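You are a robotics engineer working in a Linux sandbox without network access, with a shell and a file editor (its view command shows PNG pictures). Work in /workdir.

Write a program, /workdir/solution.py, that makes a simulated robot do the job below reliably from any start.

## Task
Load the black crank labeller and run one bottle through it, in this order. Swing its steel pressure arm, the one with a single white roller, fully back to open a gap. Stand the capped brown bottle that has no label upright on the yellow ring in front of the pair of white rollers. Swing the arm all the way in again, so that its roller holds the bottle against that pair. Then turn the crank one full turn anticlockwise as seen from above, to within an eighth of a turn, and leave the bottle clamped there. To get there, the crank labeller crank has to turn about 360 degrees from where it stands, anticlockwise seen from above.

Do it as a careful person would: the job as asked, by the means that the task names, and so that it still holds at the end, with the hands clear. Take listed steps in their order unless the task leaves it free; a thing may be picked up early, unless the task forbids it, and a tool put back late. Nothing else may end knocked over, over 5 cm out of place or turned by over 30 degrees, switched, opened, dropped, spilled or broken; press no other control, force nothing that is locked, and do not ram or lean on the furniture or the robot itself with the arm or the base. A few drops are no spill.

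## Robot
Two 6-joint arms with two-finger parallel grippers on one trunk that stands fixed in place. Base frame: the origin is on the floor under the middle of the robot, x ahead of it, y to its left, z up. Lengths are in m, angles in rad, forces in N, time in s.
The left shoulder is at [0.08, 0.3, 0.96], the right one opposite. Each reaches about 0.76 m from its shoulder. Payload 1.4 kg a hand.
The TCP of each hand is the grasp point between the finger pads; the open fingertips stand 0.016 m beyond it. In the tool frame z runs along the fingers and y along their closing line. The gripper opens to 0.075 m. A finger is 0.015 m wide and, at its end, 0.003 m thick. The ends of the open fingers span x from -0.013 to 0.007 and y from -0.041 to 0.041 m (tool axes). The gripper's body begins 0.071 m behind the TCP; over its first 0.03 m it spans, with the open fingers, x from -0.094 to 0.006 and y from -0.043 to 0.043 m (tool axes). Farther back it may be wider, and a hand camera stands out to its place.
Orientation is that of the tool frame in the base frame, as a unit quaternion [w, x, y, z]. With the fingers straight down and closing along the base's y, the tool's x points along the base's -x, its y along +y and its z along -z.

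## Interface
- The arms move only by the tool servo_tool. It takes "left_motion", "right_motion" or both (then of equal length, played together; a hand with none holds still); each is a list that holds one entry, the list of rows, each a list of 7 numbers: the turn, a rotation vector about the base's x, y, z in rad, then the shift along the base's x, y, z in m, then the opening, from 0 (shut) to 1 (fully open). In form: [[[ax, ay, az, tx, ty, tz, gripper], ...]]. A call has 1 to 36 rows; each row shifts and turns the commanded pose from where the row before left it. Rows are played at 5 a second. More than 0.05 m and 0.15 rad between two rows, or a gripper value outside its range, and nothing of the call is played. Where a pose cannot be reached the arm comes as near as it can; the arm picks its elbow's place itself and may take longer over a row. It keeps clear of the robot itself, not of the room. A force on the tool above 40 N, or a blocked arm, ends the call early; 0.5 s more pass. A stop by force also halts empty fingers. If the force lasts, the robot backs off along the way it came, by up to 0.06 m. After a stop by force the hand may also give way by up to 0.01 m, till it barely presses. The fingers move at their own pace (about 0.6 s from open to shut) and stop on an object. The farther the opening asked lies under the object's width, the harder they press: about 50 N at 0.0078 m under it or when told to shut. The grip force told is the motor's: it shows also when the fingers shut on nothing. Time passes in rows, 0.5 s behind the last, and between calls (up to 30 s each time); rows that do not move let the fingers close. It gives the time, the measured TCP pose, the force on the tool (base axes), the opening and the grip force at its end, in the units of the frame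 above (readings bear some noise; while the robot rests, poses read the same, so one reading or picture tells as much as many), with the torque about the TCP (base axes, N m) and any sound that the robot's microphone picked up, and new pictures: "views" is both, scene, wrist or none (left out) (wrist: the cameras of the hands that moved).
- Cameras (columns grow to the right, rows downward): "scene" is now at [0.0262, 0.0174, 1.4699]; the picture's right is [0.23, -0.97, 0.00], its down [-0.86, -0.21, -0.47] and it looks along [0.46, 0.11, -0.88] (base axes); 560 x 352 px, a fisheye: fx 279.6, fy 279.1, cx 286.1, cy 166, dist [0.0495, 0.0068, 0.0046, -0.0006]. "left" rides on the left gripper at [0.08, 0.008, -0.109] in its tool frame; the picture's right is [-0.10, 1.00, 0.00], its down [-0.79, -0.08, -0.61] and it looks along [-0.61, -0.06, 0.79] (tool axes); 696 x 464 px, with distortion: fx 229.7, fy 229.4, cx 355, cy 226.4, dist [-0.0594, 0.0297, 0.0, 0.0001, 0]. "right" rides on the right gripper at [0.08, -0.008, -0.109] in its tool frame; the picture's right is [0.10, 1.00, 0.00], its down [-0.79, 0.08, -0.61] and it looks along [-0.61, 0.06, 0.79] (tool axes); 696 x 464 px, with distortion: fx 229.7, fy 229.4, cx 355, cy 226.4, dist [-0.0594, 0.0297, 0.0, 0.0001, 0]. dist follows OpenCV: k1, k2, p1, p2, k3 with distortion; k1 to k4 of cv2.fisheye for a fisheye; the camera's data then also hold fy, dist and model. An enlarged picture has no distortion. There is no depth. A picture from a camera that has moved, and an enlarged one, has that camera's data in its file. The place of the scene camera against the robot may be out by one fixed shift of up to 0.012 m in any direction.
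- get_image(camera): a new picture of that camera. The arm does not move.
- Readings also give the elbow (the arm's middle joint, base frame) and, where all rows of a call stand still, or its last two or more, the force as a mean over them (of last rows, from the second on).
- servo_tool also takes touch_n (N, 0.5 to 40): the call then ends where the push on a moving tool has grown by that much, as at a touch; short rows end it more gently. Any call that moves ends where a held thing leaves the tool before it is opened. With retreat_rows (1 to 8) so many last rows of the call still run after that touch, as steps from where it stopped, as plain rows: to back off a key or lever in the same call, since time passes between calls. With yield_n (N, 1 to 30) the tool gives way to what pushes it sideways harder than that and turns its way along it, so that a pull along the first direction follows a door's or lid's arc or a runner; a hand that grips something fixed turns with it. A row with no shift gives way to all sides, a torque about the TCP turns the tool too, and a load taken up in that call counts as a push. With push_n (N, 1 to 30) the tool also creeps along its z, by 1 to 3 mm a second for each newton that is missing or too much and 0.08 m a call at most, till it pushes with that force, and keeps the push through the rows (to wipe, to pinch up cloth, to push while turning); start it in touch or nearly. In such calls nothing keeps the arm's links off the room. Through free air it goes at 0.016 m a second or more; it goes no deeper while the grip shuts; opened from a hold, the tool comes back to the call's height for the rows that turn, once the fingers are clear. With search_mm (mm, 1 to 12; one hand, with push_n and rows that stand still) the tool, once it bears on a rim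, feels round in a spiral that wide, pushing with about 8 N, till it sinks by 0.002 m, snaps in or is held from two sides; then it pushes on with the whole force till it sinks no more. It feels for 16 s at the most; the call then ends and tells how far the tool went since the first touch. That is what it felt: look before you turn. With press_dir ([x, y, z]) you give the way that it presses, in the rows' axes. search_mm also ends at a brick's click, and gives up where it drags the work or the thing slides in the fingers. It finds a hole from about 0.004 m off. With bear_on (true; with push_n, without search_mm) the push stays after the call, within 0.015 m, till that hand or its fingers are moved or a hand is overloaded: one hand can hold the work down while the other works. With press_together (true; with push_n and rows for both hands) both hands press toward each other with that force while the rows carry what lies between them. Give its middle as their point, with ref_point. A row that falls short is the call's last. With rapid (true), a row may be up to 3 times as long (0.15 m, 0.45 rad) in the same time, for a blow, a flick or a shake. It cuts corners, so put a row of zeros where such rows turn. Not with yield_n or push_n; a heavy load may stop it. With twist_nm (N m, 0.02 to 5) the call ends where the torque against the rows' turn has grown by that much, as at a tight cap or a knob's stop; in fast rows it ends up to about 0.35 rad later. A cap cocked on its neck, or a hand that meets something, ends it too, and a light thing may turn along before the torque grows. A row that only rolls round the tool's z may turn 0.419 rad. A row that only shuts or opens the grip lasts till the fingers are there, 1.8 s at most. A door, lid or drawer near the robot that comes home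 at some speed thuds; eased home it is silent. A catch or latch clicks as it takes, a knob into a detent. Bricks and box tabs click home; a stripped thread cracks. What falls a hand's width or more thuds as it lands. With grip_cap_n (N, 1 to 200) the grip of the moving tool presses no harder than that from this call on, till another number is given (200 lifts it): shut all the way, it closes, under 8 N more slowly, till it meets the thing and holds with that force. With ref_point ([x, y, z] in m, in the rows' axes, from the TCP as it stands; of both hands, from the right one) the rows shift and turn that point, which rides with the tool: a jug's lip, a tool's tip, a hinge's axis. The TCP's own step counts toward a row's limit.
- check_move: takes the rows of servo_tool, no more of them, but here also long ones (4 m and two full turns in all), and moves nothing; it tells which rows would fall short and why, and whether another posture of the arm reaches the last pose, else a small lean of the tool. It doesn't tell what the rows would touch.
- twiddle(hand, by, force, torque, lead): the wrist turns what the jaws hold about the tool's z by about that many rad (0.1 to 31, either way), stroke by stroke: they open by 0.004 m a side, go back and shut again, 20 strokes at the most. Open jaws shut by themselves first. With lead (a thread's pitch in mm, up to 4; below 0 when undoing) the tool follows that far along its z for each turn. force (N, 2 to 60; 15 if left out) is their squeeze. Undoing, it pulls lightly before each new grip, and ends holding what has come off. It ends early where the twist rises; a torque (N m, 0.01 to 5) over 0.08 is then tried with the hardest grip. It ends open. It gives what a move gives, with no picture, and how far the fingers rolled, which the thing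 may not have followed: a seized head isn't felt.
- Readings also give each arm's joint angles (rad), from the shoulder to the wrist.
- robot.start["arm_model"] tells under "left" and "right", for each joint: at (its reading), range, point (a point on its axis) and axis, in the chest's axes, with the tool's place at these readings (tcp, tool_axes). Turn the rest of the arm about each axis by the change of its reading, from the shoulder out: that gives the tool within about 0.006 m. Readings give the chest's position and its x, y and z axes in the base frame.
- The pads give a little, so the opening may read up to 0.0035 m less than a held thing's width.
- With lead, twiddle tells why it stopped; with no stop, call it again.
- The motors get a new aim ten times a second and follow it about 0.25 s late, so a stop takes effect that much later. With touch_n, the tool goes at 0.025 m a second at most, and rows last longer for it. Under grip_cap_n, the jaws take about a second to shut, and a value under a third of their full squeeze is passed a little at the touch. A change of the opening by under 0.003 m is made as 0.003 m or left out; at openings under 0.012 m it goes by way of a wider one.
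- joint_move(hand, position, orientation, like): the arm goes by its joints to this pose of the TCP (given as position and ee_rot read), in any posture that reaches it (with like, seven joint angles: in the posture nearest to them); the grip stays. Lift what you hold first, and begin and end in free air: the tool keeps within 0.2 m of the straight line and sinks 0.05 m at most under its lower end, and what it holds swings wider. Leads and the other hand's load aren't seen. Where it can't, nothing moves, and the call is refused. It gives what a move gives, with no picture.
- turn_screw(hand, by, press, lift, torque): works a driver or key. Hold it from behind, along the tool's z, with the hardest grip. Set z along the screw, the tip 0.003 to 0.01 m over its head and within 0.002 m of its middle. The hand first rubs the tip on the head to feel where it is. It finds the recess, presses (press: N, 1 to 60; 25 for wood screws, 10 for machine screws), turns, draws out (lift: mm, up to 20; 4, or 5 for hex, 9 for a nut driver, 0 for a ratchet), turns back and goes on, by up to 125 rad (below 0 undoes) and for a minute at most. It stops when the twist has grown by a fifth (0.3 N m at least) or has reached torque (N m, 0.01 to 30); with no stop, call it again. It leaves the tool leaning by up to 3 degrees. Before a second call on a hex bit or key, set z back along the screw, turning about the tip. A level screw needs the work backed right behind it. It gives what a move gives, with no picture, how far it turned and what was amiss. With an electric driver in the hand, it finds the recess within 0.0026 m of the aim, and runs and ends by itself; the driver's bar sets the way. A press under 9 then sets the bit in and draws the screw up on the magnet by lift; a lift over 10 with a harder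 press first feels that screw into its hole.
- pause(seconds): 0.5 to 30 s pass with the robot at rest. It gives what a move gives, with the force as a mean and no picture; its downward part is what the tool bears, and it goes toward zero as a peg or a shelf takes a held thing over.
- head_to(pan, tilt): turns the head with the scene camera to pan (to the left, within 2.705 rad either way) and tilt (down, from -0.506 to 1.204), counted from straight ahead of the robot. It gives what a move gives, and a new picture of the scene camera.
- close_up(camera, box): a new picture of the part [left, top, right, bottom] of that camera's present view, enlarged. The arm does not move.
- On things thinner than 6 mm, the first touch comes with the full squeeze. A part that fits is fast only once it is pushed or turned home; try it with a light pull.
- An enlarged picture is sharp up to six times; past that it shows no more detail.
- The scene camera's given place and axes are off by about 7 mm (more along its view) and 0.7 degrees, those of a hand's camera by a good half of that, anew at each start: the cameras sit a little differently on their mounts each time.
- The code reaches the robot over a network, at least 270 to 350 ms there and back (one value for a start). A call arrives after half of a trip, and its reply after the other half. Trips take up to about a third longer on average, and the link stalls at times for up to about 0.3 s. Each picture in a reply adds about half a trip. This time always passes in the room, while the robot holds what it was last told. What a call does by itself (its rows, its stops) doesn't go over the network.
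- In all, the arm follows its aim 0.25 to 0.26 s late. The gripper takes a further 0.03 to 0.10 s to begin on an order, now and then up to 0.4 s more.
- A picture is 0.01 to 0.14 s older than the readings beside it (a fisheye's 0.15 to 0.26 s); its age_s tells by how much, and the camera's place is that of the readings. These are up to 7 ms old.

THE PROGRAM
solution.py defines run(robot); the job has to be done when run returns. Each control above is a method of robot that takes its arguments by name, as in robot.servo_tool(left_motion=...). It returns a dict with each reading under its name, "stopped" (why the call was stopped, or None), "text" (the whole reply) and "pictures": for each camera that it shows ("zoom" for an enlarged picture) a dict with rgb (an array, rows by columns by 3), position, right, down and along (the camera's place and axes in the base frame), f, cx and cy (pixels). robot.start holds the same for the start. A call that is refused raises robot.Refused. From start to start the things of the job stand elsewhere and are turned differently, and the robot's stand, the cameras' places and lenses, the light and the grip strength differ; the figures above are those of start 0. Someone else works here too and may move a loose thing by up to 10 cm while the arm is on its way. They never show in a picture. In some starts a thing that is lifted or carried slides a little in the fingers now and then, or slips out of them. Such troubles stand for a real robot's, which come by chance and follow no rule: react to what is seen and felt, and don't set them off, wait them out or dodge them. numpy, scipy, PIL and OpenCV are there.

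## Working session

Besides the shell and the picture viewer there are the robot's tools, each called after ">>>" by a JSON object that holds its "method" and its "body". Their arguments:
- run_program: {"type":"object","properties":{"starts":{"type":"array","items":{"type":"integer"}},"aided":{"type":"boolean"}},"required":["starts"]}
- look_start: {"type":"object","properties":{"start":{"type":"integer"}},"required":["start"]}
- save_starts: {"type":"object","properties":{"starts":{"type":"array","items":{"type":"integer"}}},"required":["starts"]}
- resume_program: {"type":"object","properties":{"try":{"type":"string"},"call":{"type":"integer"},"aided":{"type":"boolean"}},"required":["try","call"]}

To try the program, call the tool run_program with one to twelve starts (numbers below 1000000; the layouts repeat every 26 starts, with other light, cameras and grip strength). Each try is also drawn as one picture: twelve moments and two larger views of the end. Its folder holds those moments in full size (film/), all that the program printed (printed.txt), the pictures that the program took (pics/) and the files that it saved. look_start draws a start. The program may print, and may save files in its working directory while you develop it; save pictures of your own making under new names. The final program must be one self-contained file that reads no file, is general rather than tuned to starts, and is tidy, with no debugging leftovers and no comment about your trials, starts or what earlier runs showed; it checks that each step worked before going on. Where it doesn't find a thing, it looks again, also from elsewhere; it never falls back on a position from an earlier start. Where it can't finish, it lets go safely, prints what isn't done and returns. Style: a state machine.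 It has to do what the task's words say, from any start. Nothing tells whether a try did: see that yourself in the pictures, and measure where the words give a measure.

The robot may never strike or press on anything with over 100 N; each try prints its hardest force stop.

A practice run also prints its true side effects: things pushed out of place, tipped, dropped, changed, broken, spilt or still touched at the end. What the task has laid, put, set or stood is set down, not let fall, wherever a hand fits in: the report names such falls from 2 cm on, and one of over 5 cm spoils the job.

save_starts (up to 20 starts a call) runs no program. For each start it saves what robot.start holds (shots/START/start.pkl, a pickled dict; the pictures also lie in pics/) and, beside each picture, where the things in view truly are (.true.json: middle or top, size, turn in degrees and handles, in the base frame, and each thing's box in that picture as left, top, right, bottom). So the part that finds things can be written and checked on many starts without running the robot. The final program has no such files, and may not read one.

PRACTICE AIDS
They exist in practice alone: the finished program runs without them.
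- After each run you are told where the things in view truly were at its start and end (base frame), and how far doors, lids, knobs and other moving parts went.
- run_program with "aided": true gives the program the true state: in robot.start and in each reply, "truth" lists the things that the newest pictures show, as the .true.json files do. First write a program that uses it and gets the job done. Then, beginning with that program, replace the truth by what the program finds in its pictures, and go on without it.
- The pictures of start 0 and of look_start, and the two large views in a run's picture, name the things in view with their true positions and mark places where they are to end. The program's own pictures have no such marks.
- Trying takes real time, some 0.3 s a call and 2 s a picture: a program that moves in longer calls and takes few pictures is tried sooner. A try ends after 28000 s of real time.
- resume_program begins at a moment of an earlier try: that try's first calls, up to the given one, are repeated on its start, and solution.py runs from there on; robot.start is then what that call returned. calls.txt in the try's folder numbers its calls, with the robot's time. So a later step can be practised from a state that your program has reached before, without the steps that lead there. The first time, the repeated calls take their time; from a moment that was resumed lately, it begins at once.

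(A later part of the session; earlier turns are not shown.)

>>> {"method": "run_program", "body": {"starts": [14,15,16,17,19,21,22,23,24,1003,20457,333333], "aided": true}}

```text
start 14: the program ran to its end; ended at 367 s after 171 calls; force stops 0; side effects: none; picture: runs/017_start14/film.png
truly, at the start (base frame, m): crank labeller pressure arm middle [0.571, 0.183, 0.965], turned to 50.0 degrees (shut 0.0, open 50.0); unlabelled full bottle middle [0.415, -0.104, 0.945], turned -22.0 degrees; labeller cradle top [0.62, 0.16, 0.93], turned -90.0 degrees; crank labeller crank middle [0.66, -0.043, 1.067], turned to 0.0 degrees (shut 0.0, open 360.0); open amber bottle middle [0.4, 0.43, 0.945], turned 0.0 degrees; bottle cap middle [0.4, -0.7, 0.986], turned 0.0 degrees; ginger syrup bottle middle [0.4, -0.7, 0.945], turned 0.0 degrees; crank labeller pressure roller middle [0.598, 0.16, 0.97], turned to -0.0 degrees (shut 0.0, open 360.0); unshrunk neck band middle [0.49, -0.64, 0.912], turned 0.0 degrees; bottle cap middle [0.4, -0.78, 0.986], turned 0.0 degrees; crank labeller left drive roller middle [0.648, 0.18, 0.958], turned to 0.0 degrees (shut 0.0, open 360.0); mint syrup bottle middle [0.4, -0.78, 0.945], turned 0.0 degrees; unshrunk neck band middle [0.539, -0.647, 0.912], turned 0.0 degrees; unshrunk neck band middle [0.498, -0.704, 0.912], turned 0.0 degrees; crank labeller right drive roller middle [0.648, 0.14, 0.958], turned to 0.0 degrees (shut 0.0, open 360.0); bottle cap middle [0.415, -0.104, 0.986], turned -22.0 degrees
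truly, at the end (base frame, m): crank labeller pressure arm middle [0.566, 0.183, 0.965], turned to 47.3 degrees (shut 0.0, open 50.0); unlabelled full bottle middle [0.624, 0.16, 0.975], turned 70.0 degrees; labeller cradle top [0.62, 0.16, 0.93], turned -90.0 degrees; crank labeller crank middle [0.659, -0.043, 1.067], turned to 358.7 degrees (shut 0.0, open 360.0); open amber bottle middle [0.4, 0.43, 0.945], turned 0.0 degrees; shrink oven door middle [0.658, -0.355, 1.039], turned to 0.0 degrees (shut 0.0, open 120.0); crank labeller pressure roller middle [0.594, 0.161, 0.97], turned to 512.0 degrees (shut 0.0, open 360.0); bottle cap middle [0.624, 0.16, 1.016], turned 70.0 degrees; crank labeller left drive roller middle [0.648, 0.18, 0.958], turned to 482.3 degrees (shut 0.0, open 360.0); shrink oven heat dial middle [0.658, -0.525, 1.078], turned to -0.0 degrees (shut 0.0, open 120.0); open amber bottle middle [0.4, 0.7, 0.945], turned 0.0 degrees; crank labeller right drive roller middle [0.648, 0.14, 0.958], turned to 480.8 degrees (shut 0.0, open 360.0); shrink oven run button middle [0.667, -0.505, 1.0], slid to -0.0 (shut 0.0, open 0.004); air rinser power switch middle [0.717, 0.515, 1.03], turned to 0.0 degrees (shut 0.0, open 90.0); bottle cap middle [0.4, -0.7, 0.986], turned 0.0 degrees; unshrunk neck band middle [0.49, -0.64, 0.912], turned 0.0 degrees
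truly, parts that move: crank labeller pressure arm turns from 0 (shut) to 50 (open) degrees: 50 at the start, -0 to 50 on the way, 47.3 at the end; crank labeller crank turns from 0 (shut) to 360 (open) degrees: 0 at the start, 0 to 358.7 on the way, 358.7 at the end; crank labeller pressure roller turns from 0 (shut) to 360 (open) degrees: -0 at the start, -0.7 to 512 on the way, 512 at the end; crank labeller left drive roller turns from 0 (shut) to 360 (open) degrees: 0 at the start, -2.7 to 482.3 on the way, 482.3 at the end; crank labeller right drive roller turns from 0 (shut) to 360 (open) degrees: 0 at the start, -2.5 to 480.8 on the way, 480.8 at the end; crank labeller label reel turns from 0 (shut) to 360 (open) degrees: 0 at the start, 0 to 105.4 on the way, 105.4 at the end; air rinser power switch turns from 0 (shut) to 90 (open) degrees: 0 at the start, 0 to 0 on the way, 0 at the end; air rinser rinse button slides from 0 (shut) to 4 (open) mm: -0 at the start, -0 to -0 on the way, -0 at the end
Done: the bottle is clamped and the crank turned.

start 15: the program ran to its end; ended at 350 s after 164 calls; force stops 0; side effects: none; picture: runs/017_start15/film.png
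truly, at the start (base frame, m): crank labeller pressure arm middle [0.571, 0.183, 0.965], turned to 50.0 degrees (shut 0.0, open 50.0); unlabelled full bottle middle [0.395, -0.114, 0.945], turned 130.0 degrees; labeller cradle top [0.62, 0.16, 0.93], turned -90.0 degrees; crank labeller crank middle [0.66, -0.043, 1.067], turned to 0.0 degrees (shut 0.0, open 360.0); open amber bottle middle [0.39, 0.43, 0.945], turned 0.0 degrees; bottle cap middle [0.4, -0.7, 0.986], turned 0.0 degrees; ginger syrup bottle middle [0.4, -0.7, 0.945], turned 0.0 degrees; crank labeller pressure roller middle [0.598, 0.16, 0.97], turned to -0.0 degrees (shut 0.0, open 360.0); unshrunk neck band middle [0.49, -0.64, 0.912], turned 0.0 degrees; bottle cap middle [0.4, -0.78, 0.986], turned 0.0 degrees; mint syrup bottle middle [0.4, -0.78, 0.945], turned 0.0 degrees; crank labeller left drive roller middle [0.648, 0.18, 0.958], turned to 0.0 degrees (shut 0.0, open 360.0); unshrunk neck band middle [0.539, -0.647, 0.912], turned 0.0 degrees; bottle cap middle [0.395, -0.114, 0.986], turned 130.0 degrees; crank labeller right drive roller middle [0.648, 0.14, 0.958], turned to 0.0 degrees (shut 0.0, open 360.0); unshrunk neck band middle [0.547, -0.711, 0.912], turned 0.0 degrees
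truly, at the end (base frame, m): crank labeller pressure arm middle [0.566, 0.183, 0.965], turned to 47.5 degrees (shut 0.0, open 50.0); unlabelled full bottle middle [0.624, 0.16, 0.976], turned -144.0 degrees; labeller cradle top [0.62, 0.16, 0.93], turned -90.0 degrees; crank labeller crank middle [0.656, -0.042, 1.067], turned to 354.0 degrees (shut 0.0, open 360.0); open amber bottle middle [0.39, 0.43, 0.945], turned 0.0 degrees; shrink oven door middle [0.658, -0.355, 1.039], turned to 0.0 degrees (shut 0.0, open 120.0); crank labeller pressure roller middle [0.594, 0.161, 0.97], turned to 541.7 degrees (shut 0.0, open 360.0); bottle cap middle [0.624, 0.16, 1.016], turned -144.0 degrees; crank labeller left drive roller middle [0.648, 0.18, 0.958], turned to 480.3 degrees (shut 0.0, open 360.0); shrink oven heat dial middle [0.658, -0.525, 1.078], turned to -0.0 degrees (shut 0.0, open 120.0); open amber bottle middle [0.39, 0.7, 0.945], turned 0.0 degrees; crank labeller right drive roller middle [0.648, 0.14, 0.958], turned to 480.5 degrees (shut 0.0, open 360.0); shrink oven run button middle [0.667, -0.505, 1.0], slid to -0.0 (shut 0.0, open 0.004); air rinser power switch middle [0.717, 0.515, 1.03], turned to 0.0 degrees (shut 0.0, open 90.0); bottle cap middle [0.4, -0.7, 0.986], turned 0.0 degrees; air rinser rinse button middle [0.727, 0.515, 0.96], slid to -0.0 (shut 0.0, open 0.004)
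truly, parts that move: crank labeller pressure arm turns from 0 (shut) to 50 (open) degrees: 50 at the start, -0 to 50 on the way, 47.5 at the end; crank labeller crank turns from 0 (shut) to 360 (open) degrees: 0 at the start, 0 to 354 on the way, 354 at the end; crank labeller pressure roller turns from 0 (shut) to 360 (open) degrees: -0 at the start, -0 to 541.9 on the way, 541.7 at the end; crank labeller left drive roller turns from 0 (shut) to 360 (open) degrees: 0 at the start, -0.1 to 481.3 on the way, 480.3 at the end; crank labeller right drive roller turns from 0 (shut) to 360 (open) degrees: 0 at the start, -1.4 to 481 on the way, 480.5 at the end; crank labeller label reel turns from 0 (shut) to 360 (open) degrees: 0 at the start, 0 to 103.4 on the way, 103.4 at the end; air rinser power switch turns from 0 (shut) to 90 (open) degrees: 0 at the start, 0 to 0 on the way, 0 at the end; air rinser rinse button slides from 0 (shut) to 4 (open) mm: -0 at the start, -0 to -0 on the way, -0 at the end
Done: the bottle is clamped and the crank turned.

start 16: the program ran to its end; ended at 336 s after 159 calls; force stops 0; side effects: none; picture: runs/017_start16/film.png
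truly, at the start (base frame, m): crank labeller pressure arm middle [0.571, 0.183, 0.965], turned to 50.0 degrees (shut 0.0, open 50.0); unlabelled full bottle middle [0.392, -0.136, 0.945], turned -57.0 degrees; labeller cradle top [0.62, 0.16, 0.93], turned -90.0 degrees; crank labeller crank middle [0.66, -0.043, 1.067], turned to 0.0 degrees (shut 0.0, open 360.0); open amber bottle middle [0.381, 0.43, 0.945], turned 0.0 degrees; bottle cap middle [0.4, -0.7, 0.986], turned 0.0 degrees; ginger syrup bottle middle [0.4, -0.7, 0.945], turned 0.0 degrees; crank labeller pressure roller middle [0.598, 0.16, 0.97], turned to -0.0 degrees (shut 0.0, open 360.0); unshrunk neck band middle [0.49, -0.64, 0.912], turned 0.0 degrees; bottle cap middle [0.4, -0.78, 0.986], turned 0.0 degrees; bottle cap middle [0.392, -0.136, 0.986], turned -57.0 degrees; mint syrup bottle middle [0.4, -0.78, 0.945], turned 0.0 degrees; crank labeller left drive roller middle [0.648, 0.18, 0.958], turned to 0.0 degrees (shut 0.0, open 360.0); unshrunk neck band middle [0.539, -0.647, 0.912], turned 0.0 degrees; unshrunk neck band middle [0.498, -0.704, 0.912], turned 0.0 degrees; crank labeller right drive roller middle [0.648, 0.14, 0.958], turned to 0.0 degrees (shut 0.0, open 360.0)
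truly, at the end (base frame, m): crank labeller pressure arm middle [0.566, 0.183, 0.965], turned to 47.5 degrees (shut 0.0, open 50.0); unlabelled full bottle middle [0.624, 0.16, 0.976], turned 36.0 degrees; labeller cradle top [0.62, 0.16, 0.93], turned -90.0 degrees; crank labeller crank middle [0.657, -0.042, 1.067], turned to 355.9 degrees (shut 0.0, open 360.0); open amber bottle middle [0.381, 0.43, 0.945], turned 0.0 degrees; shrink oven door middle [0.658, -0.355, 1.039], turned to 0.0 degrees (shut 0.0, open 120.0); crank labeller pressure roller middle [0.594, 0.161, 0.97], turned to 516.9 degrees (shut 0.0, open 360.0); bottle cap middle [0.624, 0.16, 1.016], turned 36.0 degrees; crank labeller left drive roller middle [0.648, 0.18, 0.958], turned to 481.9 degrees (shut 0.0, open 360.0); shrink oven heat dial middle [0.658, -0.525, 1.078], turned to 0.0 degrees (shut 0.0, open 120.0); open amber bottle middle [0.381, 0.7, 0.945], turned 0.0 degrees; shrink oven run button middle [0.667, -0.505, 1.0], slid to -0.0 (shut 0.0, open 0.004); crank labeller right drive roller middle [0.648, 0.14, 0.958], turned to 480.8 degrees (shut 0.0, open 360.0); air rinser power switch middle [0.717, 0.515, 1.03], turned to 0.0 degrees (shut 0.0, open 90.0); bottle cap middle [0.4, -0.7, 0.986], turned 0.0 degrees; unshrunk neck band middle [0.49, -0.64, 0.912], turned 0.0 degrees
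truly, parts that move: crank labeller pressure arm turns from 0 (shut) to 50 (open) degrees: 50 at the start, -0 to 50 on the way, 47.5 at the end; crank labeller crank turns from 0 (shut) to 360 (open) degrees: 0 at the start, 0 to 355.9 on the way, 355.9 at the end; crank labeller pressure roller turns from 0 (shut) to 360 (open) degrees: -0 at the start, -0 to 516.9 on the way, 516.9 at the end; crank labeller left drive roller turns from 0 (shut) to 360 (open) degrees: 0 at the start, 0 to 482 on the way, 481.9 at the end; crank labeller right drive roller turns from 0 (shut) to 360 (open) degrees: 0 at the start, 0 to 480.8 on the way, 480.8 at the end; crank labeller label reel turns from 0 (shut) to 360 (open) degrees: 0 at the start, 0 to 105.4 on the way, 105.4 at the end; air rinser power switch turns from 0 (shut) to 90 (open) degrees: 0 at the start, 0 to 0 on the way, 0 at the end; air rinser rinse button slides from 0 (shut) to 4 (open) mm: -0 at the start, -0 to -0 on the way, -0 at the end
Done: the bottle is clamped and the crank turned.

start 17: the program ran to its end; ended at 350 s after 167 calls; force stops 0; side effects: none; picture: runs/017_start17/film.png
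truly, at the start (base frame, m): crank labeller pressure arm middle [0.571, 0.183, 0.965], turned to 50.0 degrees (shut 0.0, open 50.0); unlabelled full bottle middle [0.388, -0.104, 0.945], turned -113.0 degrees; labeller cradle top [0.62, 0.16, 0.93], turned -90.0 degrees; crank labeller crank middle [0.66, -0.043, 1.067], turned to 0.0 degrees (shut 0.0, open 360.0); open amber bottle middle [0.388, 0.43, 0.945], turned 0.0 degrees; bottle cap middle [0.4, -0.7, 0.986], turned 0.0 degrees; ginger syrup bottle middle [0.4, -0.7, 0.945], turned 0.0 degrees; crank labeller pressure roller middle [0.598, 0.16, 0.97], turned to -0.0 degrees (shut 0.0, open 360.0); unshrunk neck band middle [0.49, -0.64, 0.912], turned 0.0 degrees; bottle cap middle [0.4, -0.78, 0.986], turned 0.0 degrees; crank labeller left drive roller middle [0.648, 0.18, 0.958], turned to 0.0 degrees (shut 0.0, open 360.0); mint syrup bottle middle [0.4, -0.78, 0.945], turned 0.0 degrees; unshrunk neck band middle [0.539, -0.647, 0.912], turned 0.0 degrees; unshrunk neck band middle [0.498, -0.704, 0.912], turned 0.0 degrees; crank labeller right drive roller middle [0.648, 0.14, 0.958], turned to 0.0 degrees (shut 0.0, open 360.0); bottle cap middle [0.388, -0.104, 0.986], turned -113.0 degrees
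truly, at the end (base frame, m): crank labeller pressure arm middle [0.566, 0.183, 0.965], turned to 47.3 degrees (shut 0.0, open 50.0); unlabelled full bottle middle [0.624, 0.16, 0.976], turned -23.0 degrees; labeller cradle top [0.62, 0.16, 0.93], turned -90.0 degrees; crank labeller crank middle [0.656, -0.042, 1.067], turned to 353.7 degrees (shut 0.0, open 360.0); open amber bottle middle [0.388, 0.43, 0.945], turned 0.0 degrees; shrink oven door middle [0.658, -0.355, 1.039], turned to 0.0 degrees (shut 0.0, open 120.0); crank labeller pressure roller middle [0.594, 0.161, 0.97], turned to 528.6 degrees (shut 0.0, open 360.0); bottle cap middle [0.624, 0.16, 1.016], turned -23.0 degrees; crank labeller left drive roller middle [0.648, 0.18, 0.958], turned to 477.6 degrees (shut 0.0, open 360.0); shrink oven heat dial middle [0.658, -0.525, 1.078], turned to -0.0 degrees (shut 0.0, open 120.0); open amber bottle middle [0.388, 0.7, 0.945], turned 0.0 degrees; shrink oven run button middle [0.667, -0.505, 1.0], slid to -0.0 (shut 0.0, open 0.004); crank labeller right drive roller middle [0.648, 0.14, 0.958], turned to 477.1 degrees (shut 0.0, open 360.0); air rinser power switch middle [0.717, 0.515, 1.03], turned to 0.0 degrees (shut 0.0, open 90.0); bottle cap middle [0.4, -0.7, 0.986], turned 0.0 degrees; unshrunk neck band middle [0.49, -0.64, 0.912], turned 0.0 degrees
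truly, parts that move: crank labeller pressure arm turns from 0 (shut) to 50 (open) degrees: 50 at the start, -0 to 50 on the way, 47.3 at the end; crank labeller crank turns from 0 (shut) to 360 (open) degrees: 0 at the start, 0 to 353.7 on the way, 353.7 at the end; crank labeller pressure roller turns from 0 (shut) to 360 (open) degrees: -0 at the start, -0 to 528.6 on the way, 528.6 at the end; crank labeller left drive roller turns from 0 (shut) to 360 (open) degrees: 0 at the start, -2.9 to 477.6 on the way, 477.6 at the end; crank labeller right drive roller turns from 0 (shut) to 360 (open) degrees: 0 at the start, -5.9 to 477.1 on the way, 477.1 at the end; crank labeller label reel turns from 0 (shut) to 360 (open) degrees: 0 at the start, 0 to 103.2 on the way, 103.2 at the end; air rinser power switch turns from 0 (shut) to 90 (open) degrees: 0 at the start, 0 to 0 on the way, 0 at the end; air rinser rinse button slides from 0 (shut) to 4 (open) mm: -0 at the start, -0 to -0 on the way, -0 at the end
Done: the bottle is clamped and the crank turned.

start 19: the program ran to its end; ended at 346 s after 171 calls; force stops 0; side effects: none; picture: runs/017_start19/film.png
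truly, at the start (base frame, m): crank labeller pressure arm middle [0.571, 0.183, 0.965], turned to 50.0 degrees (shut 0.0, open 50.0); unlabelled full bottle middle [0.413, -0.139, 0.945], turned -25.0 degrees; labeller cradle top [0.62, 0.16, 0.93], turned -90.0 degrees; crank labeller crank middle [0.66, -0.043, 1.067], turned to 0.0 degrees (shut 0.0, open 360.0); open amber bottle middle [0.4, 0.412, 0.945], turned 0.0 degrees; bottle cap middle [0.4, -0.7, 0.986], turned 0.0 degrees; ginger syrup bottle middle [0.4, -0.7, 0.945], turned 0.0 degrees; crank labeller pressure roller middle [0.598, 0.16, 0.97], turned to -0.0 degrees (shut 0.0, open 360.0); unshrunk neck band middle [0.49, -0.64, 0.912], turned 0.0 degrees; bottle cap middle [0.413, -0.139, 0.986], turned -25.0 degrees; bottle cap middle [0.4, -0.78, 0.986], turned 0.0 degrees; crank labeller left drive roller middle [0.648, 0.18, 0.958], turned to 0.0 degrees (shut 0.0, open 360.0); mint syrup bottle middle [0.4, -0.78, 0.945], turned 0.0 degrees; unshrunk neck band middle [0.539, -0.647, 0.912], turned 0.0 degrees; unshrunk neck band middle [0.498, -0.704, 0.912], turned 0.0 degrees; crank labeller right drive roller middle [0.648, 0.14, 0.958], turned to 0.0 degrees (shut 0.0, open 360.0)
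truly, at the end (base frame, m): crank labeller pressure arm middle [0.566, 0.183, 0.965], turned to 47.3 degrees (shut 0.0, open 50.0); unlabelled full bottle middle [0.624, 0.16, 0.975], turned 67.0 degrees; labeller cradle top [0.62, 0.16, 0.93], turned -90.0 degrees; crank labeller crank middle [0.657, -0.042, 1.067], turned to 355.2 degrees (shut 0.0, open 360.0); open amber bottle middle [0.4, 0.412, 0.945], turned 0.0 degrees; shrink oven door middle [0.658, -0.355, 1.039], turned to 0.0 degrees (shut 0.0, open 120.0); crank labeller pressure roller middle [0.594, 0.161, 0.97], turned to 519.6 degrees (shut 0.0, open 360.0); bottle cap middle [0.624, 0.16, 1.016], turned 67.0 degrees; open amber bottle middle [0.4, 0.682, 0.945], turned 0.0 degrees; shrink oven heat dial middle [0.658, -0.525, 1.078], turned to 0.0 degrees (shut 0.0, open 120.0); crank labeller left drive roller middle [0.648, 0.18, 0.958], turned to 478.6 degrees (shut 0.0, open 360.0); shrink oven run button middle [0.667, -0.505, 1.0], slid to -0.0 (shut 0.0, open 0.004); crank labeller right drive roller middle [0.648, 0.14, 0.958], turned to 477.3 degrees (shut 0.0, open 360.0); air rinser power switch middle [0.717, 0.515, 1.03], turned to 0.0 degrees (shut 0.0, open 90.0); bottle cap middle [0.4, -0.7, 0.986], turned 0.0 degrees; unshrunk neck band middle [0.49, -0.64, 0.912], turned 0.0 degrees
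truly, parts that move: crank labeller pressure arm turns from 0 (shut) to 50 (open) degrees: 50 at the start, -0 to 50 on the way, 47.3 at the end; crank labeller crank turns from 0 (shut) to 360 (open) degrees: 0 at the start, -0.1 to 355.2 on the way, 355.2 at the end; crank labeller pressure roller turns from 0 (shut) to 360 (open) degrees: -0 at the start, -0 to 519.6 on the way, 519.6 at the end; crank labeller left drive roller turns from 0 (shut) to 360 (open) degrees: 0 at the start, -4.1 to 478.6 on the way, 478.6 at the end; crank labeller right drive roller turns from 0 (shut) to 360 (open) degrees: 0 at the start, -4.9 to 477.6 on the way, 477.3 at the end; crank labeller label reel turns from 0 (shut) to 360 (open) degrees: 0 at the start, 0 to 105.6 on the way, 105.6 at the end; air rinser power switch turns from 0 (shut) to 90 (open) degrees: 0 at the start, 0 to 0 on the way, 0 at the end; air rinser rinse button slides from 0 (shut) to 4 (open) mm: -0 at the start, -0 to -0 on the way, -0 at the end
Done: the bottle is clamped and the crank turned.

start 21: the program ran to its end; ended at 355 s after 175 calls; force stops 0; side effects: none; picture: runs/017_start21/film.png
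truly, at the start (base frame, m): crank labeller pressure arm middle [0.571, 0.183, 0.965], turned to 50.0 degrees (shut 0.0, open 50.0); unlabelled full bottle middle [0.401, -0.124, 0.945], turned 105.0 degrees; labeller cradle top [0.62, 0.16, 0.93], turned -90.0 degrees; crank labeller crank middle [0.66, -0.043, 1.067], turned to 0.0 degrees (shut 0.0, open 360.0); open amber bottle middle [0.382, 0.43, 0.945], turned 0.0 degrees; bottle cap middle [0.4, -0.7, 0.986], turned 0.0 degrees; ginger syrup bottle middle [0.4, -0.7, 0.945], turned 0.0 degrees; crank labeller pressure roller middle [0.598, 0.16, 0.97], turned to -0.0 degrees (shut 0.0, open 360.0); unshrunk neck band middle [0.49, -0.64, 0.912], turned 0.0 degrees; bottle cap middle [0.4, -0.78, 0.986], turned 0.0 degrees; crank labeller left drive roller middle [0.648, 0.18, 0.958], turned to 0.0 degrees (shut 0.0, open 360.0); bottle cap middle [0.401, -0.124, 0.986], turned 105.0 degrees; mint syrup bottle middle [0.4, -0.78, 0.945], turned 0.0 degrees; unshrunk neck band middle [0.539, -0.647, 0.912], turned 0.0 degrees; unshrunk neck band middle [0.498, -0.704, 0.912], turned 0.0 degrees; crank labeller right drive roller middle [0.648, 0.14, 0.958], turned to 0.0 degrees (shut 0.0, open 360.0)
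truly, at the end (base frame, m): crank labeller pressure arm middle [0.566, 0.183, 0.965], turned to 47.5 degrees (shut 0.0, open 50.0); unlabelled full bottle middle [0.624, 0.16, 0.976], turned -168.0 degrees; labeller cradle top [0.62, 0.16, 0.93], turned -90.0 degrees; crank labeller crank middle [0.657, -0.042, 1.067], turned to 355.4 degrees (shut 0.0, open 360.0); open amber bottle middle [0.382, 0.43, 0.945], turned 0.0 degrees; shrink oven door middle [0.658, -0.355, 1.039], turned to 0.0 degrees (shut 0.0, open 120.0); crank labeller pressure roller middle [0.594, 0.161, 0.97], turned to 537.9 degrees (shut 0.0, open 360.0); bottle cap middle [0.624, 0.16, 1.016], turned -168.0 degrees; crank labeller left drive roller middle [0.648, 0.18, 0.958], turned to 480.3 degrees (shut 0.0, open 360.0); shrink oven heat dial middle [0.658, -0.525, 1.078], turned to -0.0 degrees (shut 0.0, open 120.0); open amber bottle middle [0.382, 0.7, 0.945], turned 0.0 degrees; shrink oven run button middle [0.667, -0.505, 1.0], slid to -0.0 (shut 0.0, open 0.004); crank labeller right drive roller middle [0.648, 0.14, 0.958], turned to 478.8 degrees (shut 0.0, open 360.0); air rinser power switch middle [0.717, 0.515, 1.03], turned to 0.0 degrees (shut 0.0, open 90.0); bottle cap middle [0.4, -0.7, 0.986], turned 0.0 degrees; unshrunk neck band middle [0.49, -0.64, 0.912], turned 0.0 degrees
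truly, parts that move: crank labeller pressure arm turns from 0 (shut) to 50 (open) degrees: 50 at the start, -0 to 50 on the way, 47.5 at the end; crank labeller crank turns from 0 (shut) to 360 (open) degrees: 0 at the start, 0 to 355.4 on the way, 355.4 at the end; crank labeller pressure roller turns from 0 (shut) to 360 (open) degrees: -0 at the start, -0 to 537.9 on the way, 537.9 at the end; crank labeller left drive roller turns from 0 (shut) to 360 (open) degrees: 0 at the start, 0 to 480.3 on the way, 480.3 at the end; crank labeller right drive roller turns from 0 (shut) to 360 (open) degrees: 0 at the start, -1.4 to 478.8 on the way, 478.8 at the end; crank labeller label reel turns from 0 (shut) to 360 (open) degrees: 0 at the start, 0 to 105.6 on the way, 105.6 at the end; air rinser power switch turns from 0 (shut) to 90 (open) degrees: 0 at the start, 0 to 0 on the way, 0 at the end; air rinser rinse button slides from 0 (shut) to 4 (open) mm: -0 at the start, -0 to -0 on the way, -0 at the end
Hitch: the right hand stopped: out of reach
Hitch: the right hand stopped: out of reach
Done: the bottle is clamped and the crank turned.

start 22: the program ran to its end; ended at 357 s after 167 calls; force stops 0; side effects: none; picture: runs/017_start22/film.png
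truly, at the start (base frame, m): crank labeller pressure arm middle [0.571, 0.183, 0.965], turned to 50.0 degrees (shut 0.0, open 50.0); unlabelled full bottle middle [0.388, -0.12, 0.945], turned 0.0 degrees; labeller cradle top [0.62, 0.16, 0.93], turned -90.0 degrees; crank labeller crank middle [0.66, -0.043, 1.067], turned to 0.0 degrees (shut 0.0, open 360.0); open amber bottle middle [0.388, 0.43, 0.945], turned 0.0 degrees; bottle cap middle [0.4, -0.7, 0.986], turned 0.0 degrees; ginger syrup bottle middle [0.4, -0.7, 0.945], turned 0.0 degrees; crank labeller pressure roller middle [0.598, 0.16, 0.97], turned to -0.0 degrees (shut 0.0, open 360.0); unshrunk neck band middle [0.49, -0.64, 0.912], turned 0.0 degrees; bottle cap middle [0.4, -0.78, 0.986], turned 0.0 degrees; mint syrup bottle middle [0.4, -0.78, 0.945], turned 0.0 degrees; crank labeller left drive roller middle [0.648, 0.18, 0.958], turned to 0.0 degrees (shut 0.0, open 360.0); unshrunk neck band middle [0.539, -0.647, 0.912], turned 0.0 degrees; unshrunk neck band middle [0.498, -0.704, 0.912], turned 0.0 degrees; bottle cap middle [0.388, -0.12, 0.986], turned 0.0 degrees; crank labeller right drive roller middle [0.648, 0.14, 0.958], turned to 0.0 degrees (shut 0.0, open 360.0)
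truly, at the end (base frame, m): crank labeller pressure arm middle [0.566, 0.183, 0.965], turned to 47.5 degrees (shut 0.0, open 50.0); unlabelled full bottle middle [0.624, 0.16, 0.976], turned 81.0 degrees; labeller cradle top [0.62, 0.16, 0.93], turned -90.0 degrees; crank labeller crank middle [0.659, -0.043, 1.067], turned to 358.8 degrees (shut 0.0, open 360.0); open amber bottle middle [0.388, 0.43, 0.945], turned 0.0 degrees; shrink oven door middle [0.658, -0.355, 1.039], turned to 0.0 degrees (shut 0.0, open 120.0); crank labeller pressure roller middle [0.594, 0.161, 0.97], turned to 540.9 degrees (shut 0.0, open 360.0); bottle cap middle [0.624, 0.16, 1.016], turned 81.0 degrees; crank labeller left drive roller middle [0.648, 0.18, 0.958], turned to 487.2 degrees (shut 0.0, open 360.0); shrink oven heat dial middle [0.658, -0.525, 1.078], turned to -0.0 degrees (shut 0.0, open 120.0); open amber bottle middle [0.388, 0.7, 0.945], turned 0.0 degrees; crank labeller right drive roller middle [0.648, 0.14, 0.958], turned to 486.8 degrees (shut 0.0, open 360.0); shrink oven run button middle [0.667, -0.505, 1.0], slid to -0.0 (shut 0.0, open 0.004); air rinser power switch middle [0.717, 0.515, 1.03], turned to 0.0 degrees (shut 0.0, open 90.0); bottle cap middle [0.4, -0.7, 0.986], turned 0.0 degrees; unshrunk neck band middle [0.49, -0.64, 0.912], turned 0.0 degrees
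truly, parts that move: crank labeller pressure arm turns from 0 (shut) to 50 (open) degrees: 50 at the start, -0 to 50 on the way, 47.5 at the end; crank labeller crank turns from 0 (shut) to 360 (open) degrees: 0 at the start, 0 to 358.9 on the way, 358.8 at the end; crank labeller pressure roller turns from 0 (shut) to 360 (open) degrees: -0 at the start, -0.2 to 540.9 on the way, 540.9 at the end; crank labeller left drive roller turns from 0 (shut) to 360 (open) degrees: 0 at the start, -0.5 to 488.7 on the way, 487.2 at the end; crank labeller right drive roller turns from 0 (shut) to 360 (open) degrees: 0 at the start, -2.5 to 488.5 on the way, 486.8 at the end; crank labeller label reel turns from 0 (shut) to 360 (open) degrees: 0 at the start, 0 to 105.5 on the way, 105.5 at the end; air rinser power switch turns from 0 (shut) to 90 (open) degrees: 0 at the start, 0 to 0 on the way, 0 at the end; air rinser rinse button slides from 0 (shut) to 4 (open) mm: -0 at the start, -0 to -0 on the way, -0 at the end
Done: the bottle is clamped and the crank turned.

start 23: the program ran to its end; ended at 343 s after 169 calls; force stops 0; side effects: none; picture: runs/017_start23/film.png
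truly, at the start (base frame, m): crank labeller pressure arm middle [0.571, 0.183, 0.965], turned to 50.0 degrees (shut 0.0, open 50.0); unlabelled full bottle middle [0.399, -0.11, 0.945], turned -168.0 degrees; labeller cradle top [0.62, 0.16, 0.93], turned -90.0 degrees; crank labeller crank middle [0.66, -0.043, 1.067], turned to 0.0 degrees (shut 0.0, open 360.0); open amber bottle middle [0.4, 0.449, 0.945], turned 0.0 degrees; bottle cap middle [0.4, -0.7, 0.986], turned 0.0 degrees; ginger syrup bottle middle [0.4, -0.7, 0.945], turned 0.0 degrees; crank labeller pressure roller middle [0.598, 0.16, 0.97], turned to -0.0 degrees (shut 0.0, open 360.0); unshrunk neck band middle [0.49, -0.64, 0.912], turned 0.0 degrees; bottle cap middle [0.4, -0.78, 0.986], turned 0.0 degrees; mint syrup bottle middle [0.4, -0.78, 0.945], turned 0.0 degrees; crank labeller left drive roller middle [0.648, 0.18, 0.958], turned to 0.0 degrees (shut 0.0, open 360.0); unshrunk neck band middle [0.539, -0.647, 0.912], turned 0.0 degrees; unshrunk neck band middle [0.498, -0.704, 0.912], turned 0.0 degrees; crank labeller right drive roller middle [0.648, 0.14, 0.958], turned to 0.0 degrees (shut 0.0, open 360.0); bottle cap middle [0.399, -0.11, 0.986], turned -168.0 degrees
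truly, at the end (base frame, m): crank labeller pressure arm middle [0.566, 0.183, 0.965], turned to 47.5 degrees (shut 0.0, open 50.0); unlabelled full bottle middle [0.624, 0.16, 0.976], turned -78.0 degrees; labeller cradle top [0.62, 0.16, 0.93], turned -90.0 degrees; crank labeller crank middle [0.658, -0.043, 1.067], turned to 357.4 degrees (shut 0.0, open 360.0); open amber bottle middle [0.4, 0.449, 0.945], turned 0.0 degrees; shrink oven door middle [0.658, -0.355, 1.039], turned to 0.0 degrees (shut 0.0, open 120.0); crank labeller pressure roller middle [0.594, 0.161, 0.97], turned to 516.7 degrees (shut 0.0, open 360.0); bottle cap middle [0.624, 0.16, 1.016], turned -78.0 degrees; crank labeller left drive roller middle [0.648, 0.18, 0.958], turned to 484.0 degrees (shut 0.0, open 360.0); shrink oven heat dial middle [0.658, -0.525, 1.078], turned to 0.0 degrees (shut 0.0, open 120.0); crank labeller right drive roller middle [0.648, 0.14, 0.958], turned to 483.9 degrees (shut 0.0, open 360.0); shrink oven run button middle [0.667, -0.505, 1.0], slid to -0.0 (shut 0.0, open 0.004); air rinser power switch middle [0.717, 0.515, 1.03], turned to 0.0 degrees (shut 0.0, open 90.0); open amber bottle middle [0.4, 0.719, 0.945], turned 0.0 degrees; bottle cap middle [0.4, -0.7, 0.986], turned 0.0 degrees; unshrunk neck band middle [0.49, -0.64, 0.912], turned 0.0 degrees
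truly, parts that move: crank labeller pressure arm turns from 0 (shut) to 50 (open) degrees: 50 at the start, -0 to 50 on the way, 47.5 at the end; crank labeller crank turns from 0 (shut) to 360 (open) degrees: 0 at the start, 0 to 357.4 on the way, 357.4 at the end; crank labeller pressure roller turns from 0 (shut) to 360 (open) degrees: -0 at the start, -0 to 516.7 on the way, 516.7 at the end; crank labeller left drive roller turns from 0 (shut) to 360 (open) degrees: 0 at the start, 0 to 484.4 on the way, 484 at the end; crank labeller right drive roller turns from 0 (shut) to 360 (open) degrees: 0 at the start, 0 to 483.9 on the way, 483.9 at the end; crank labeller label reel turns from 0 (shut) to 360 (open) degrees: 0 at the start, 0 to 105.8 on the way, 105.8 at the end; air rinser power switch turns from 0 (shut) to 90 (open) degrees: 0 at the start, 0 to 0 on the way, 0 at the end; air rinser rinse button slides from 0 (shut) to 4 (open) mm: -0 at the start, -0 to -0 on the way, -0 at the end
Done: the bottle is clamped and the crank turned.

start 24: the program ran to its end; ended at 354 s after 174 calls; force stops 0; side effects: none; picture: runs/017_start24/film.png
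truly, at the start (base frame, m): crank labeller pressure arm middle [0.571, 0.183, 0.965], turned to 50.0 degrees (shut 0.0, open 50.0); unlabelled full bottle middle [0.389, -0.129, 0.945], turned -108.0 degrees; labeller cradle top [0.62, 0.16, 0.93], turned -90.0 degrees; crank labeller crank middle [0.66, -0.043, 1.067], turned to 0.0 degrees (shut 0.0, open 360.0); open amber bottle middle [0.4, 0.446, 0.945], turned 0.0 degrees; bottle cap middle [0.4, -0.7, 0.986], turned 0.0 degrees; ginger syrup bottle middle [0.4, -0.7, 0.945], turned 0.0 degrees; crank labeller pressure roller middle [0.598, 0.16, 0.97], turned to -0.0 degrees (shut 0.0, open 360.0); unshrunk neck band middle [0.49, -0.64, 0.912], turned 0.0 degrees; bottle cap middle [0.4, -0.78, 0.986], turned 0.0 degrees; bottle cap middle [0.389, -0.129, 0.986], turned -108.0 degrees; mint syrup bottle middle [0.4, -0.78, 0.945], turned 0.0 degrees; crank labeller left drive roller middle [0.648, 0.18, 0.958], turned to 0.0 degrees (shut 0.0, open 360.0); unshrunk neck band middle [0.539, -0.647, 0.912], turned 0.0 degrees; unshrunk neck band middle [0.498, -0.704, 0.912], turned 0.0 degrees; crank labeller right drive roller middle [0.648, 0.14, 0.958], turned to 0.0 degrees (shut 0.0, open 360.0)
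truly, at the end (base frame, m): crank labeller pressure arm middle [0.566, 0.183, 0.965], turned to 47.6 degrees (shut 0.0, open 50.0); unlabelled full bottle middle [0.624, 0.16, 0.976], turned -11.0 degrees; labeller cradle top [0.62, 0.16, 0.93], turned -90.0 degrees; crank labeller crank middle [0.659, -0.043, 1.067], turned to 358.2 degrees (shut 0.0, open 360.0); open amber bottle middle [0.4, 0.446, 0.945], turned 0.0 degrees; shrink oven door middle [0.658, -0.355, 1.039], turned to 0.0 degrees (shut 0.0, open 120.0); crank labeller pressure roller middle [0.594, 0.161, 0.97], turned to 518.0 degrees (shut 0.0, open 360.0); bottle cap middle [0.624, 0.16, 1.016], turned -11.0 degrees; crank labeller left drive roller middle [0.648, 0.18, 0.958], turned to 485.1 degrees (shut 0.0, open 360.0); shrink oven heat dial middle [0.658, -0.525, 1.078], turned to -0.0 degrees (shut 0.0, open 120.0); open amber bottle middle [0.4, 0.716, 0.945], turned 0.0 degrees; crank labeller right drive roller middle [0.648, 0.14, 0.958], turned to 485.0 degrees (shut 0.0, open 360.0); shrink oven run button middle [0.667, -0.505, 1.0], slid to -0.0 (shut 0.0, open 0.004); air rinser power switch middle [0.717, 0.515, 1.03], turned to 0.0 degrees (shut 0.0, open 90.0); bottle cap middle [0.4, -0.7, 0.986], turned 0.0 degrees; air rinser rinse button middle [0.727, 0.515, 0.96], slid to -0.0 (shut 0.0, open 0.004)
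truly, parts that move: crank labeller pressure arm turns from 0 (shut) to 50 (open) degrees: 50 at the start, -0 to 50 on the way, 47.6 at the end; crank labeller crank turns from 0 (shut) to 360 (open) degrees: 0 at the start, 0 to 358.2 on the way, 358.2 at the end; crank labeller pressure roller turns from 0 (shut) to 360 (open) degrees: -0 at the start, -0 to 518.8 on the way, 518 at the end; crank labeller left drive roller turns from 0 (shut) to 360 (open) degrees: 0 at the start, 0 to 485.1 on the way, 485.1 at the end; crank labeller right drive roller turns from 0 (shut) to 360 (open) degrees: 0 at the start, 0 to 485 on the way, 485 at the end; crank labeller label reel turns from 0 (shut) to 360 (open) degrees: 0 at the start, 0 to 106.3 on the way, 106.3 at the end; air rinser power switch turns from 0 (shut) to 90 (open) degrees: 0 at the start, 0 to 0 on the way, 0 at the end; air rinser rinse button slides from 0 (shut) to 4 (open) mm: -0 at the start, -0 to -0 on the way, -0 at the end
Done: the bottle is clamped and the crank turned.

start 1003: the program ran to its end; ended at 353 s after 167 calls; force stops 0; side effects: none; picture: runs/017_start1003/film.png
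truly, at the start (base frame, m): crank labeller pressure arm middle [0.571, 0.183, 0.965], turned to 50.0 degrees (shut 0.0, open 50.0); unlabelled full bottle middle [0.395, -0.114, 0.945], turned 130.0 degrees; labeller cradle top [0.62, 0.16, 0.93], turned -90.0 degrees; crank labeller crank middle [0.66, -0.043, 1.067], turned to 0.0 degrees (shut 0.0, open 360.0); open amber bottle middle [0.39, 0.43, 0.945], turned 0.0 degrees; bottle cap middle [0.4, -0.7, 0.986], turned 0.0 degrees; ginger syrup bottle middle [0.4, -0.7, 0.945], turned 0.0 degrees; crank labeller pressure roller middle [0.598, 0.16, 0.97], turned to -0.0 degrees (shut 0.0, open 360.0); unshrunk neck band middle [0.49, -0.64, 0.912], turned 0.0 degrees; bottle cap middle [0.4, -0.78, 0.986], turned 0.0 degrees; crank labeller left drive roller middle [0.648, 0.18, 0.958], turned to 0.0 degrees (shut 0.0, open 360.0); mint syrup bottle middle [0.4, -0.78, 0.945], turned 0.0 degrees; unshrunk neck band middle [0.539, -0.647, 0.912], turned 0.0 degrees; unshrunk neck band middle [0.498, -0.704, 0.912], turned 0.0 degrees; bottle cap middle [0.395, -0.114, 0.986], turned 130.0 degrees; crank labeller right drive roller middle [0.648, 0.14, 0.958], turned to 0.0 degrees (shut 0.0, open 360.0)
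truly, at the end (base frame, m): crank labeller pressure arm middle [0.566, 0.183, 0.965], turned to 47.6 degrees (shut 0.0, open 50.0); unlabelled full bottle middle [0.624, 0.16, 0.976], turned -147.0 degrees; labeller cradle top [0.62, 0.16, 0.93], turned -90.0 degrees; crank labeller crank middle [0.66, -0.043, 1.067], turned to 359.2 degrees (shut 0.0, open 360.0); open amber bottle middle [0.39, 0.43, 0.945], turned 0.0 degrees; shrink oven door middle [0.658, -0.355, 1.039], turned to 0.0 degrees (shut 0.0, open 120.0); crank labeller pressure roller middle [0.594, 0.161, 0.97], turned to 537.8 degrees (shut 0.0, open 360.0); bottle cap middle [0.624, 0.16, 1.016], turned -147.0 degrees; shrink oven heat dial middle [0.658, -0.525, 1.078], turned to -0.0 degrees (shut 0.0, open 120.0); crank labeller left drive roller middle [0.648, 0.18, 0.958], turned to 486.8 degrees (shut 0.0, open 360.0); open amber bottle middle [0.39, 0.7, 0.945], turned 0.0 degrees; shrink oven run button middle [0.667, -0.505, 1.0], slid to -0.0 (shut 0.0, open 0.004); crank labeller right drive roller middle [0.648, 0.14, 0.958], turned to 486.5 degrees (shut 0.0, open 360.0); air rinser power switch middle [0.717, 0.515, 1.03], turned to 0.0 degrees (shut 0.0, open 90.0); bottle cap middle [0.4, -0.7, 0.986], turned 0.0 degrees; unshrunk neck band middle [0.49, -0.64, 0.912], turned 0.0 degrees
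truly, parts that move: crank labeller pressure arm turns from 0 (shut) to 50 (open) degrees: 50 at the start, -0 to 50 on the way, 47.6 at the end; crank labeller crank turns from 0 (shut) to 360 (open) degrees: 0 at the start, 0 to 359.3 on the way, 359.2 at the end; crank labeller pressure roller turns from 0 (shut) to 360 (open) degrees: -0 at the start, -0 to 539.2 on the way, 537.8 at the end; crank labeller left drive roller turns from 0 (shut) to 360 (open) degrees: 0 at the start, 0 to 486.8 on the way, 486.8 at the end; crank labeller right drive roller turns from 0 (shut) to 360 (open) degrees: 0 at the start, 0 to 486.5 on the way, 486.5 at the end; crank labeller label reel turns from 0 (shut) to 360 (open) degrees: 0 at the start, 0 to 104.8 on the way, 104.8 at the end; air rinser power switch turns from 0 (shut) to 90 (open) degrees: 0 at the start, 0 to 0 on the way, 0 at the end; air rinser rinse button slides from 0 (shut) to 4 (open) mm: -0 at the start, -0 to -0 on the way, -0 at the end
Done: the bottle is clamped and the crank turned.

start 20457: the program ran to its end; ended at 365 s after 170 calls; force stops 0; side effects: none; picture: runs/017_start20457/film.png
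truly, at the start (base frame, m): crank labeller pressure arm middle [0.571, 0.183, 0.965], turned to 50.0 degrees (shut 0.0, open 50.0); unlabelled full bottle middle [0.401, -0.124, 0.945], turned 105.0 degrees; labeller cradle top [0.62, 0.16, 0.93], turned -90.0 degrees; crank labeller crank middle [0.66, -0.043, 1.067], turned to 0.0 degrees (shut 0.0, open 360.0); open amber bottle middle [0.382, 0.43, 0.945], turned 0.0 degrees; bottle cap middle [0.4, -0.7, 0.986], turned 0.0 degrees; ginger syrup bottle middle [0.4, -0.7, 0.945], turned 0.0 degrees; crank labeller pressure roller middle [0.598, 0.16, 0.97], turned to -0.0 degrees (shut 0.0, open 360.0); unshrunk neck band middle [0.49, -0.64, 0.912], turned 0.0 degrees; bottle cap middle [0.4, -0.78, 0.986], turned 0.0 degrees; crank labeller left drive roller middle [0.648, 0.18, 0.958], turned to 0.0 degrees (shut 0.0, open 360.0); bottle cap middle [0.401, -0.124, 0.986], turned 105.0 degrees; mint syrup bottle middle [0.4, -0.78, 0.945], turned 0.0 degrees; unshrunk neck band middle [0.539, -0.647, 0.912], turned 0.0 degrees; unshrunk neck band middle [0.498, -0.704, 0.912], turned 0.0 degrees; crank labeller right drive roller middle [0.648, 0.14, 0.958], turned to 0.0 degrees (shut 0.0, open 360.0)
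truly, at the end (base frame, m): crank labeller pressure arm middle [0.566, 0.183, 0.965], turned to 47.6 degrees (shut 0.0, open 50.0); unlabelled full bottle middle [0.624, 0.16, 0.976], turned -168.0 degrees; labeller cradle top [0.62, 0.16, 0.93], turned -90.0 degrees; crank labeller crank middle [0.658, -0.042, 1.067], turned to 356.7 degrees (shut 0.0, open 360.0); open amber bottle middle [0.382, 0.43, 0.945], turned 0.0 degrees; shrink oven door middle [0.658, -0.355, 1.039], turned to 0.0 degrees (shut 0.0, open 120.0); crank labeller pressure roller middle [0.594, 0.161, 0.97], turned to 540.2 degrees (shut 0.0, open 360.0); bottle cap middle [0.624, 0.16, 1.016], turned -168.0 degrees; crank labeller left drive roller middle [0.648, 0.18, 0.958], turned to 484.3 degrees (shut 0.0, open 360.0); shrink oven heat dial middle [0.658, -0.525, 1.078], turned to -0.0 degrees (shut 0.0, open 120.0); open amber bottle middle [0.382, 0.7, 0.945], turned 0.0 degrees; crank labeller right drive roller middle [0.648, 0.14, 0.958], turned to 483.0 degrees (shut 0.0, open 360.0); shrink oven run button middle [0.667, -0.505, 1.0], slid to -0.0 (shut 0.0, open 0.004); air rinser power switch middle [0.717, 0.515, 1.03], turned to 0.0 degrees (shut 0.0, open 90.0); bottle cap middle [0.4, -0.7, 0.986], turned 0.0 degrees; unshrunk neck band middle [0.49, -0.64, 0.912], turned 0.0 degrees
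truly, parts that move: crank labeller pressure arm turns from 0 (shut) to 50 (open) degrees: 50 at the start, 0 to 50 on the way, 47.6 at the end; crank labeller crank turns from 0 (shut) to 360 (open) degrees: 0 at the start, 0 to 356.7 on the way, 356.7 at the end; crank labeller pressure roller turns from 0 (shut) to 360 (open) degrees: -0 at the start, -0 to 540.6 on the way, 540.2 at the end; crank labeller left drive roller turns from 0 (shut) to 360 (open) degrees: 0 at the start, 0 to 486 on the way, 484.3 at the end; crank labeller right drive roller turns from 0 (shut) to 360 (open) degrees: 0 at the start, -1.2 to 483.7 on the way, 483 at the end; crank labeller label reel turns from 0 (shut) to 360 (open) degrees: 0 at the start, 0 to 105.8 on the way, 105.8 at the end; air rinser power switch turns from 0 (shut) to 90 (open) degrees: 0 at the start, 0 to 0 on the way, 0 at the end; air rinser rinse button slides from 0 (shut) to 4 (open) mm: -0 at the start, -0 to -0 on the way, -0 at the end
Done: the bottle is clamped and the crank turned.

start 333333: the program ran to its end; ended at 379 s after 182 calls; force stops 0; side effects: none; picture: runs/017_start333333/film.png
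truly, at the start (base frame, m): crank labeller pressure arm middle [0.571, 0.183, 0.965], turned to 50.0 degrees (shut 0.0, open 50.0); unlabelled full bottle middle [0.414, -0.133, 0.945], turned -42.0 degrees; labeller cradle top [0.62, 0.16, 0.93], turned -90.0 degrees; crank labeller crank middle [0.66, -0.043, 1.067], turned to 0.0 degrees (shut 0.0, open 360.0); open amber bottle middle [0.4, 0.449, 0.945], turned 0.0 degrees; bottle cap middle [0.4, -0.7, 0.986], turned 0.0 degrees; ginger syrup bottle middle [0.4, -0.7, 0.945], turned 0.0 degrees; unshrunk neck band middle [0.49, -0.64, 0.912], turned 0.0 degrees; crank labeller pressure roller middle [0.598, 0.16, 0.97], turned to -0.0 degrees (shut 0.0, open 360.0); bottle cap middle [0.4, -0.78, 0.986], turned 0.0 degrees; mint syrup bottle middle [0.4, -0.78, 0.945], turned 0.0 degrees; crank labeller left drive roller middle [0.648, 0.18, 0.958], turned to 0.0 degrees (shut 0.0, open 360.0); unshrunk neck band middle [0.498, -0.704, 0.912], turned 0.0 degrees; unshrunk neck band middle [0.539, -0.647, 0.912], turned 0.0 degrees; bottle cap middle [0.414, -0.133, 0.986], turned -42.0 degrees; crank labeller right drive roller middle [0.648, 0.14, 0.958], turned to 0.0 degrees (shut 0.0, open 360.0)
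truly, at the end (base frame, m): crank labeller pressure arm middle [0.566, 0.183, 0.965], turned to 47.5 degrees (shut 0.0, open 50.0); unlabelled full bottle middle [0.624, 0.16, 0.976], turned 52.0 degrees; labeller cradle top [0.62, 0.16, 0.93], turned -90.0 degrees; crank labeller crank middle [0.652, -0.042, 1.067], turned to 348.1 degrees (shut 0.0, open 360.0); open amber bottle middle [0.4, 0.449, 0.945], turned 0.0 degrees; shrink oven door middle [0.658, -0.355, 1.039], turned to 0.0 degrees (shut 0.0, open 120.0); crank labeller pressure roller middle [0.594, 0.161, 0.97], turned to 530.4 degrees (shut 0.0, open 360.0); bottle cap middle [0.624, 0.16, 1.016], turned 52.0 degrees; crank labeller left drive roller middle [0.648, 0.18, 0.958], turned to 468.1 degrees (shut 0.0, open 360.0); shrink oven heat dial middle [0.658, -0.525, 1.078], turned to -0.0 degrees (shut 0.0, open 120.0); crank labeller right drive roller middle [0.648, 0.14, 0.958], turned to 468.3 degrees (shut 0.0, open 360.0); shrink oven run button middle [0.667, -0.505, 1.0], slid to -0.0 (shut 0.0, open 0.004); air rinser power switch middle [0.717, 0.515, 1.03], turned to 0.0 degrees (shut 0.0, open 90.0); open amber bottle middle [0.4, 0.719, 0.945], turned 0.0 degrees; bottle cap middle [0.4, -0.7, 0.986], turned 0.0 degrees; air rinser rinse button middle [0.727, 0.515, 0.96], slid to -0.0 (shut 0.0, open 0.004)
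truly, parts that move: crank labeller pressure arm turns from 0 (shut) to 50 (open) degrees: 50 at the start, -0 to 50 on the way, 47.5 at the end; crank labeller crank turns from 0 (shut) to 360 (open) degrees: 0 at the start, 0 to 348.9 on the way, 348.1 at the end; crank labeller pressure roller turns from 0 (shut) to 360 (open) degrees: -0 at the start, -0 to 531.8 on the way, 530.4 at the end; crank labeller left drive roller turns from 0 (shut) to 360 (open) degrees: 0 at the start, -0.4 to 468.1 on the way, 468.1 at the end; crank labeller right drive roller turns from 0 (shut) to 360 (open) degrees: 0 at the start, -5.7 to 468.3 on the way, 468.3 at the end; crank labeller label reel turns from 0 (shut) to 360 (open) degrees: 0 at the start, 0 to 103.4 on the way, 103.4 at the end; air rinser power switch turns from 0 (shut) to 90 (open) degrees: 0 at the start, 0 to 0 on the way, 0 at the end; air rinser rinse button slides from 0 (shut) to 4 (open) mm: -0 at the start, -0 to -0 on the way, -0 at the end
Hitch: the right hand stopped: out of reach
Done: the bottle is clamped and the crank turned.
```

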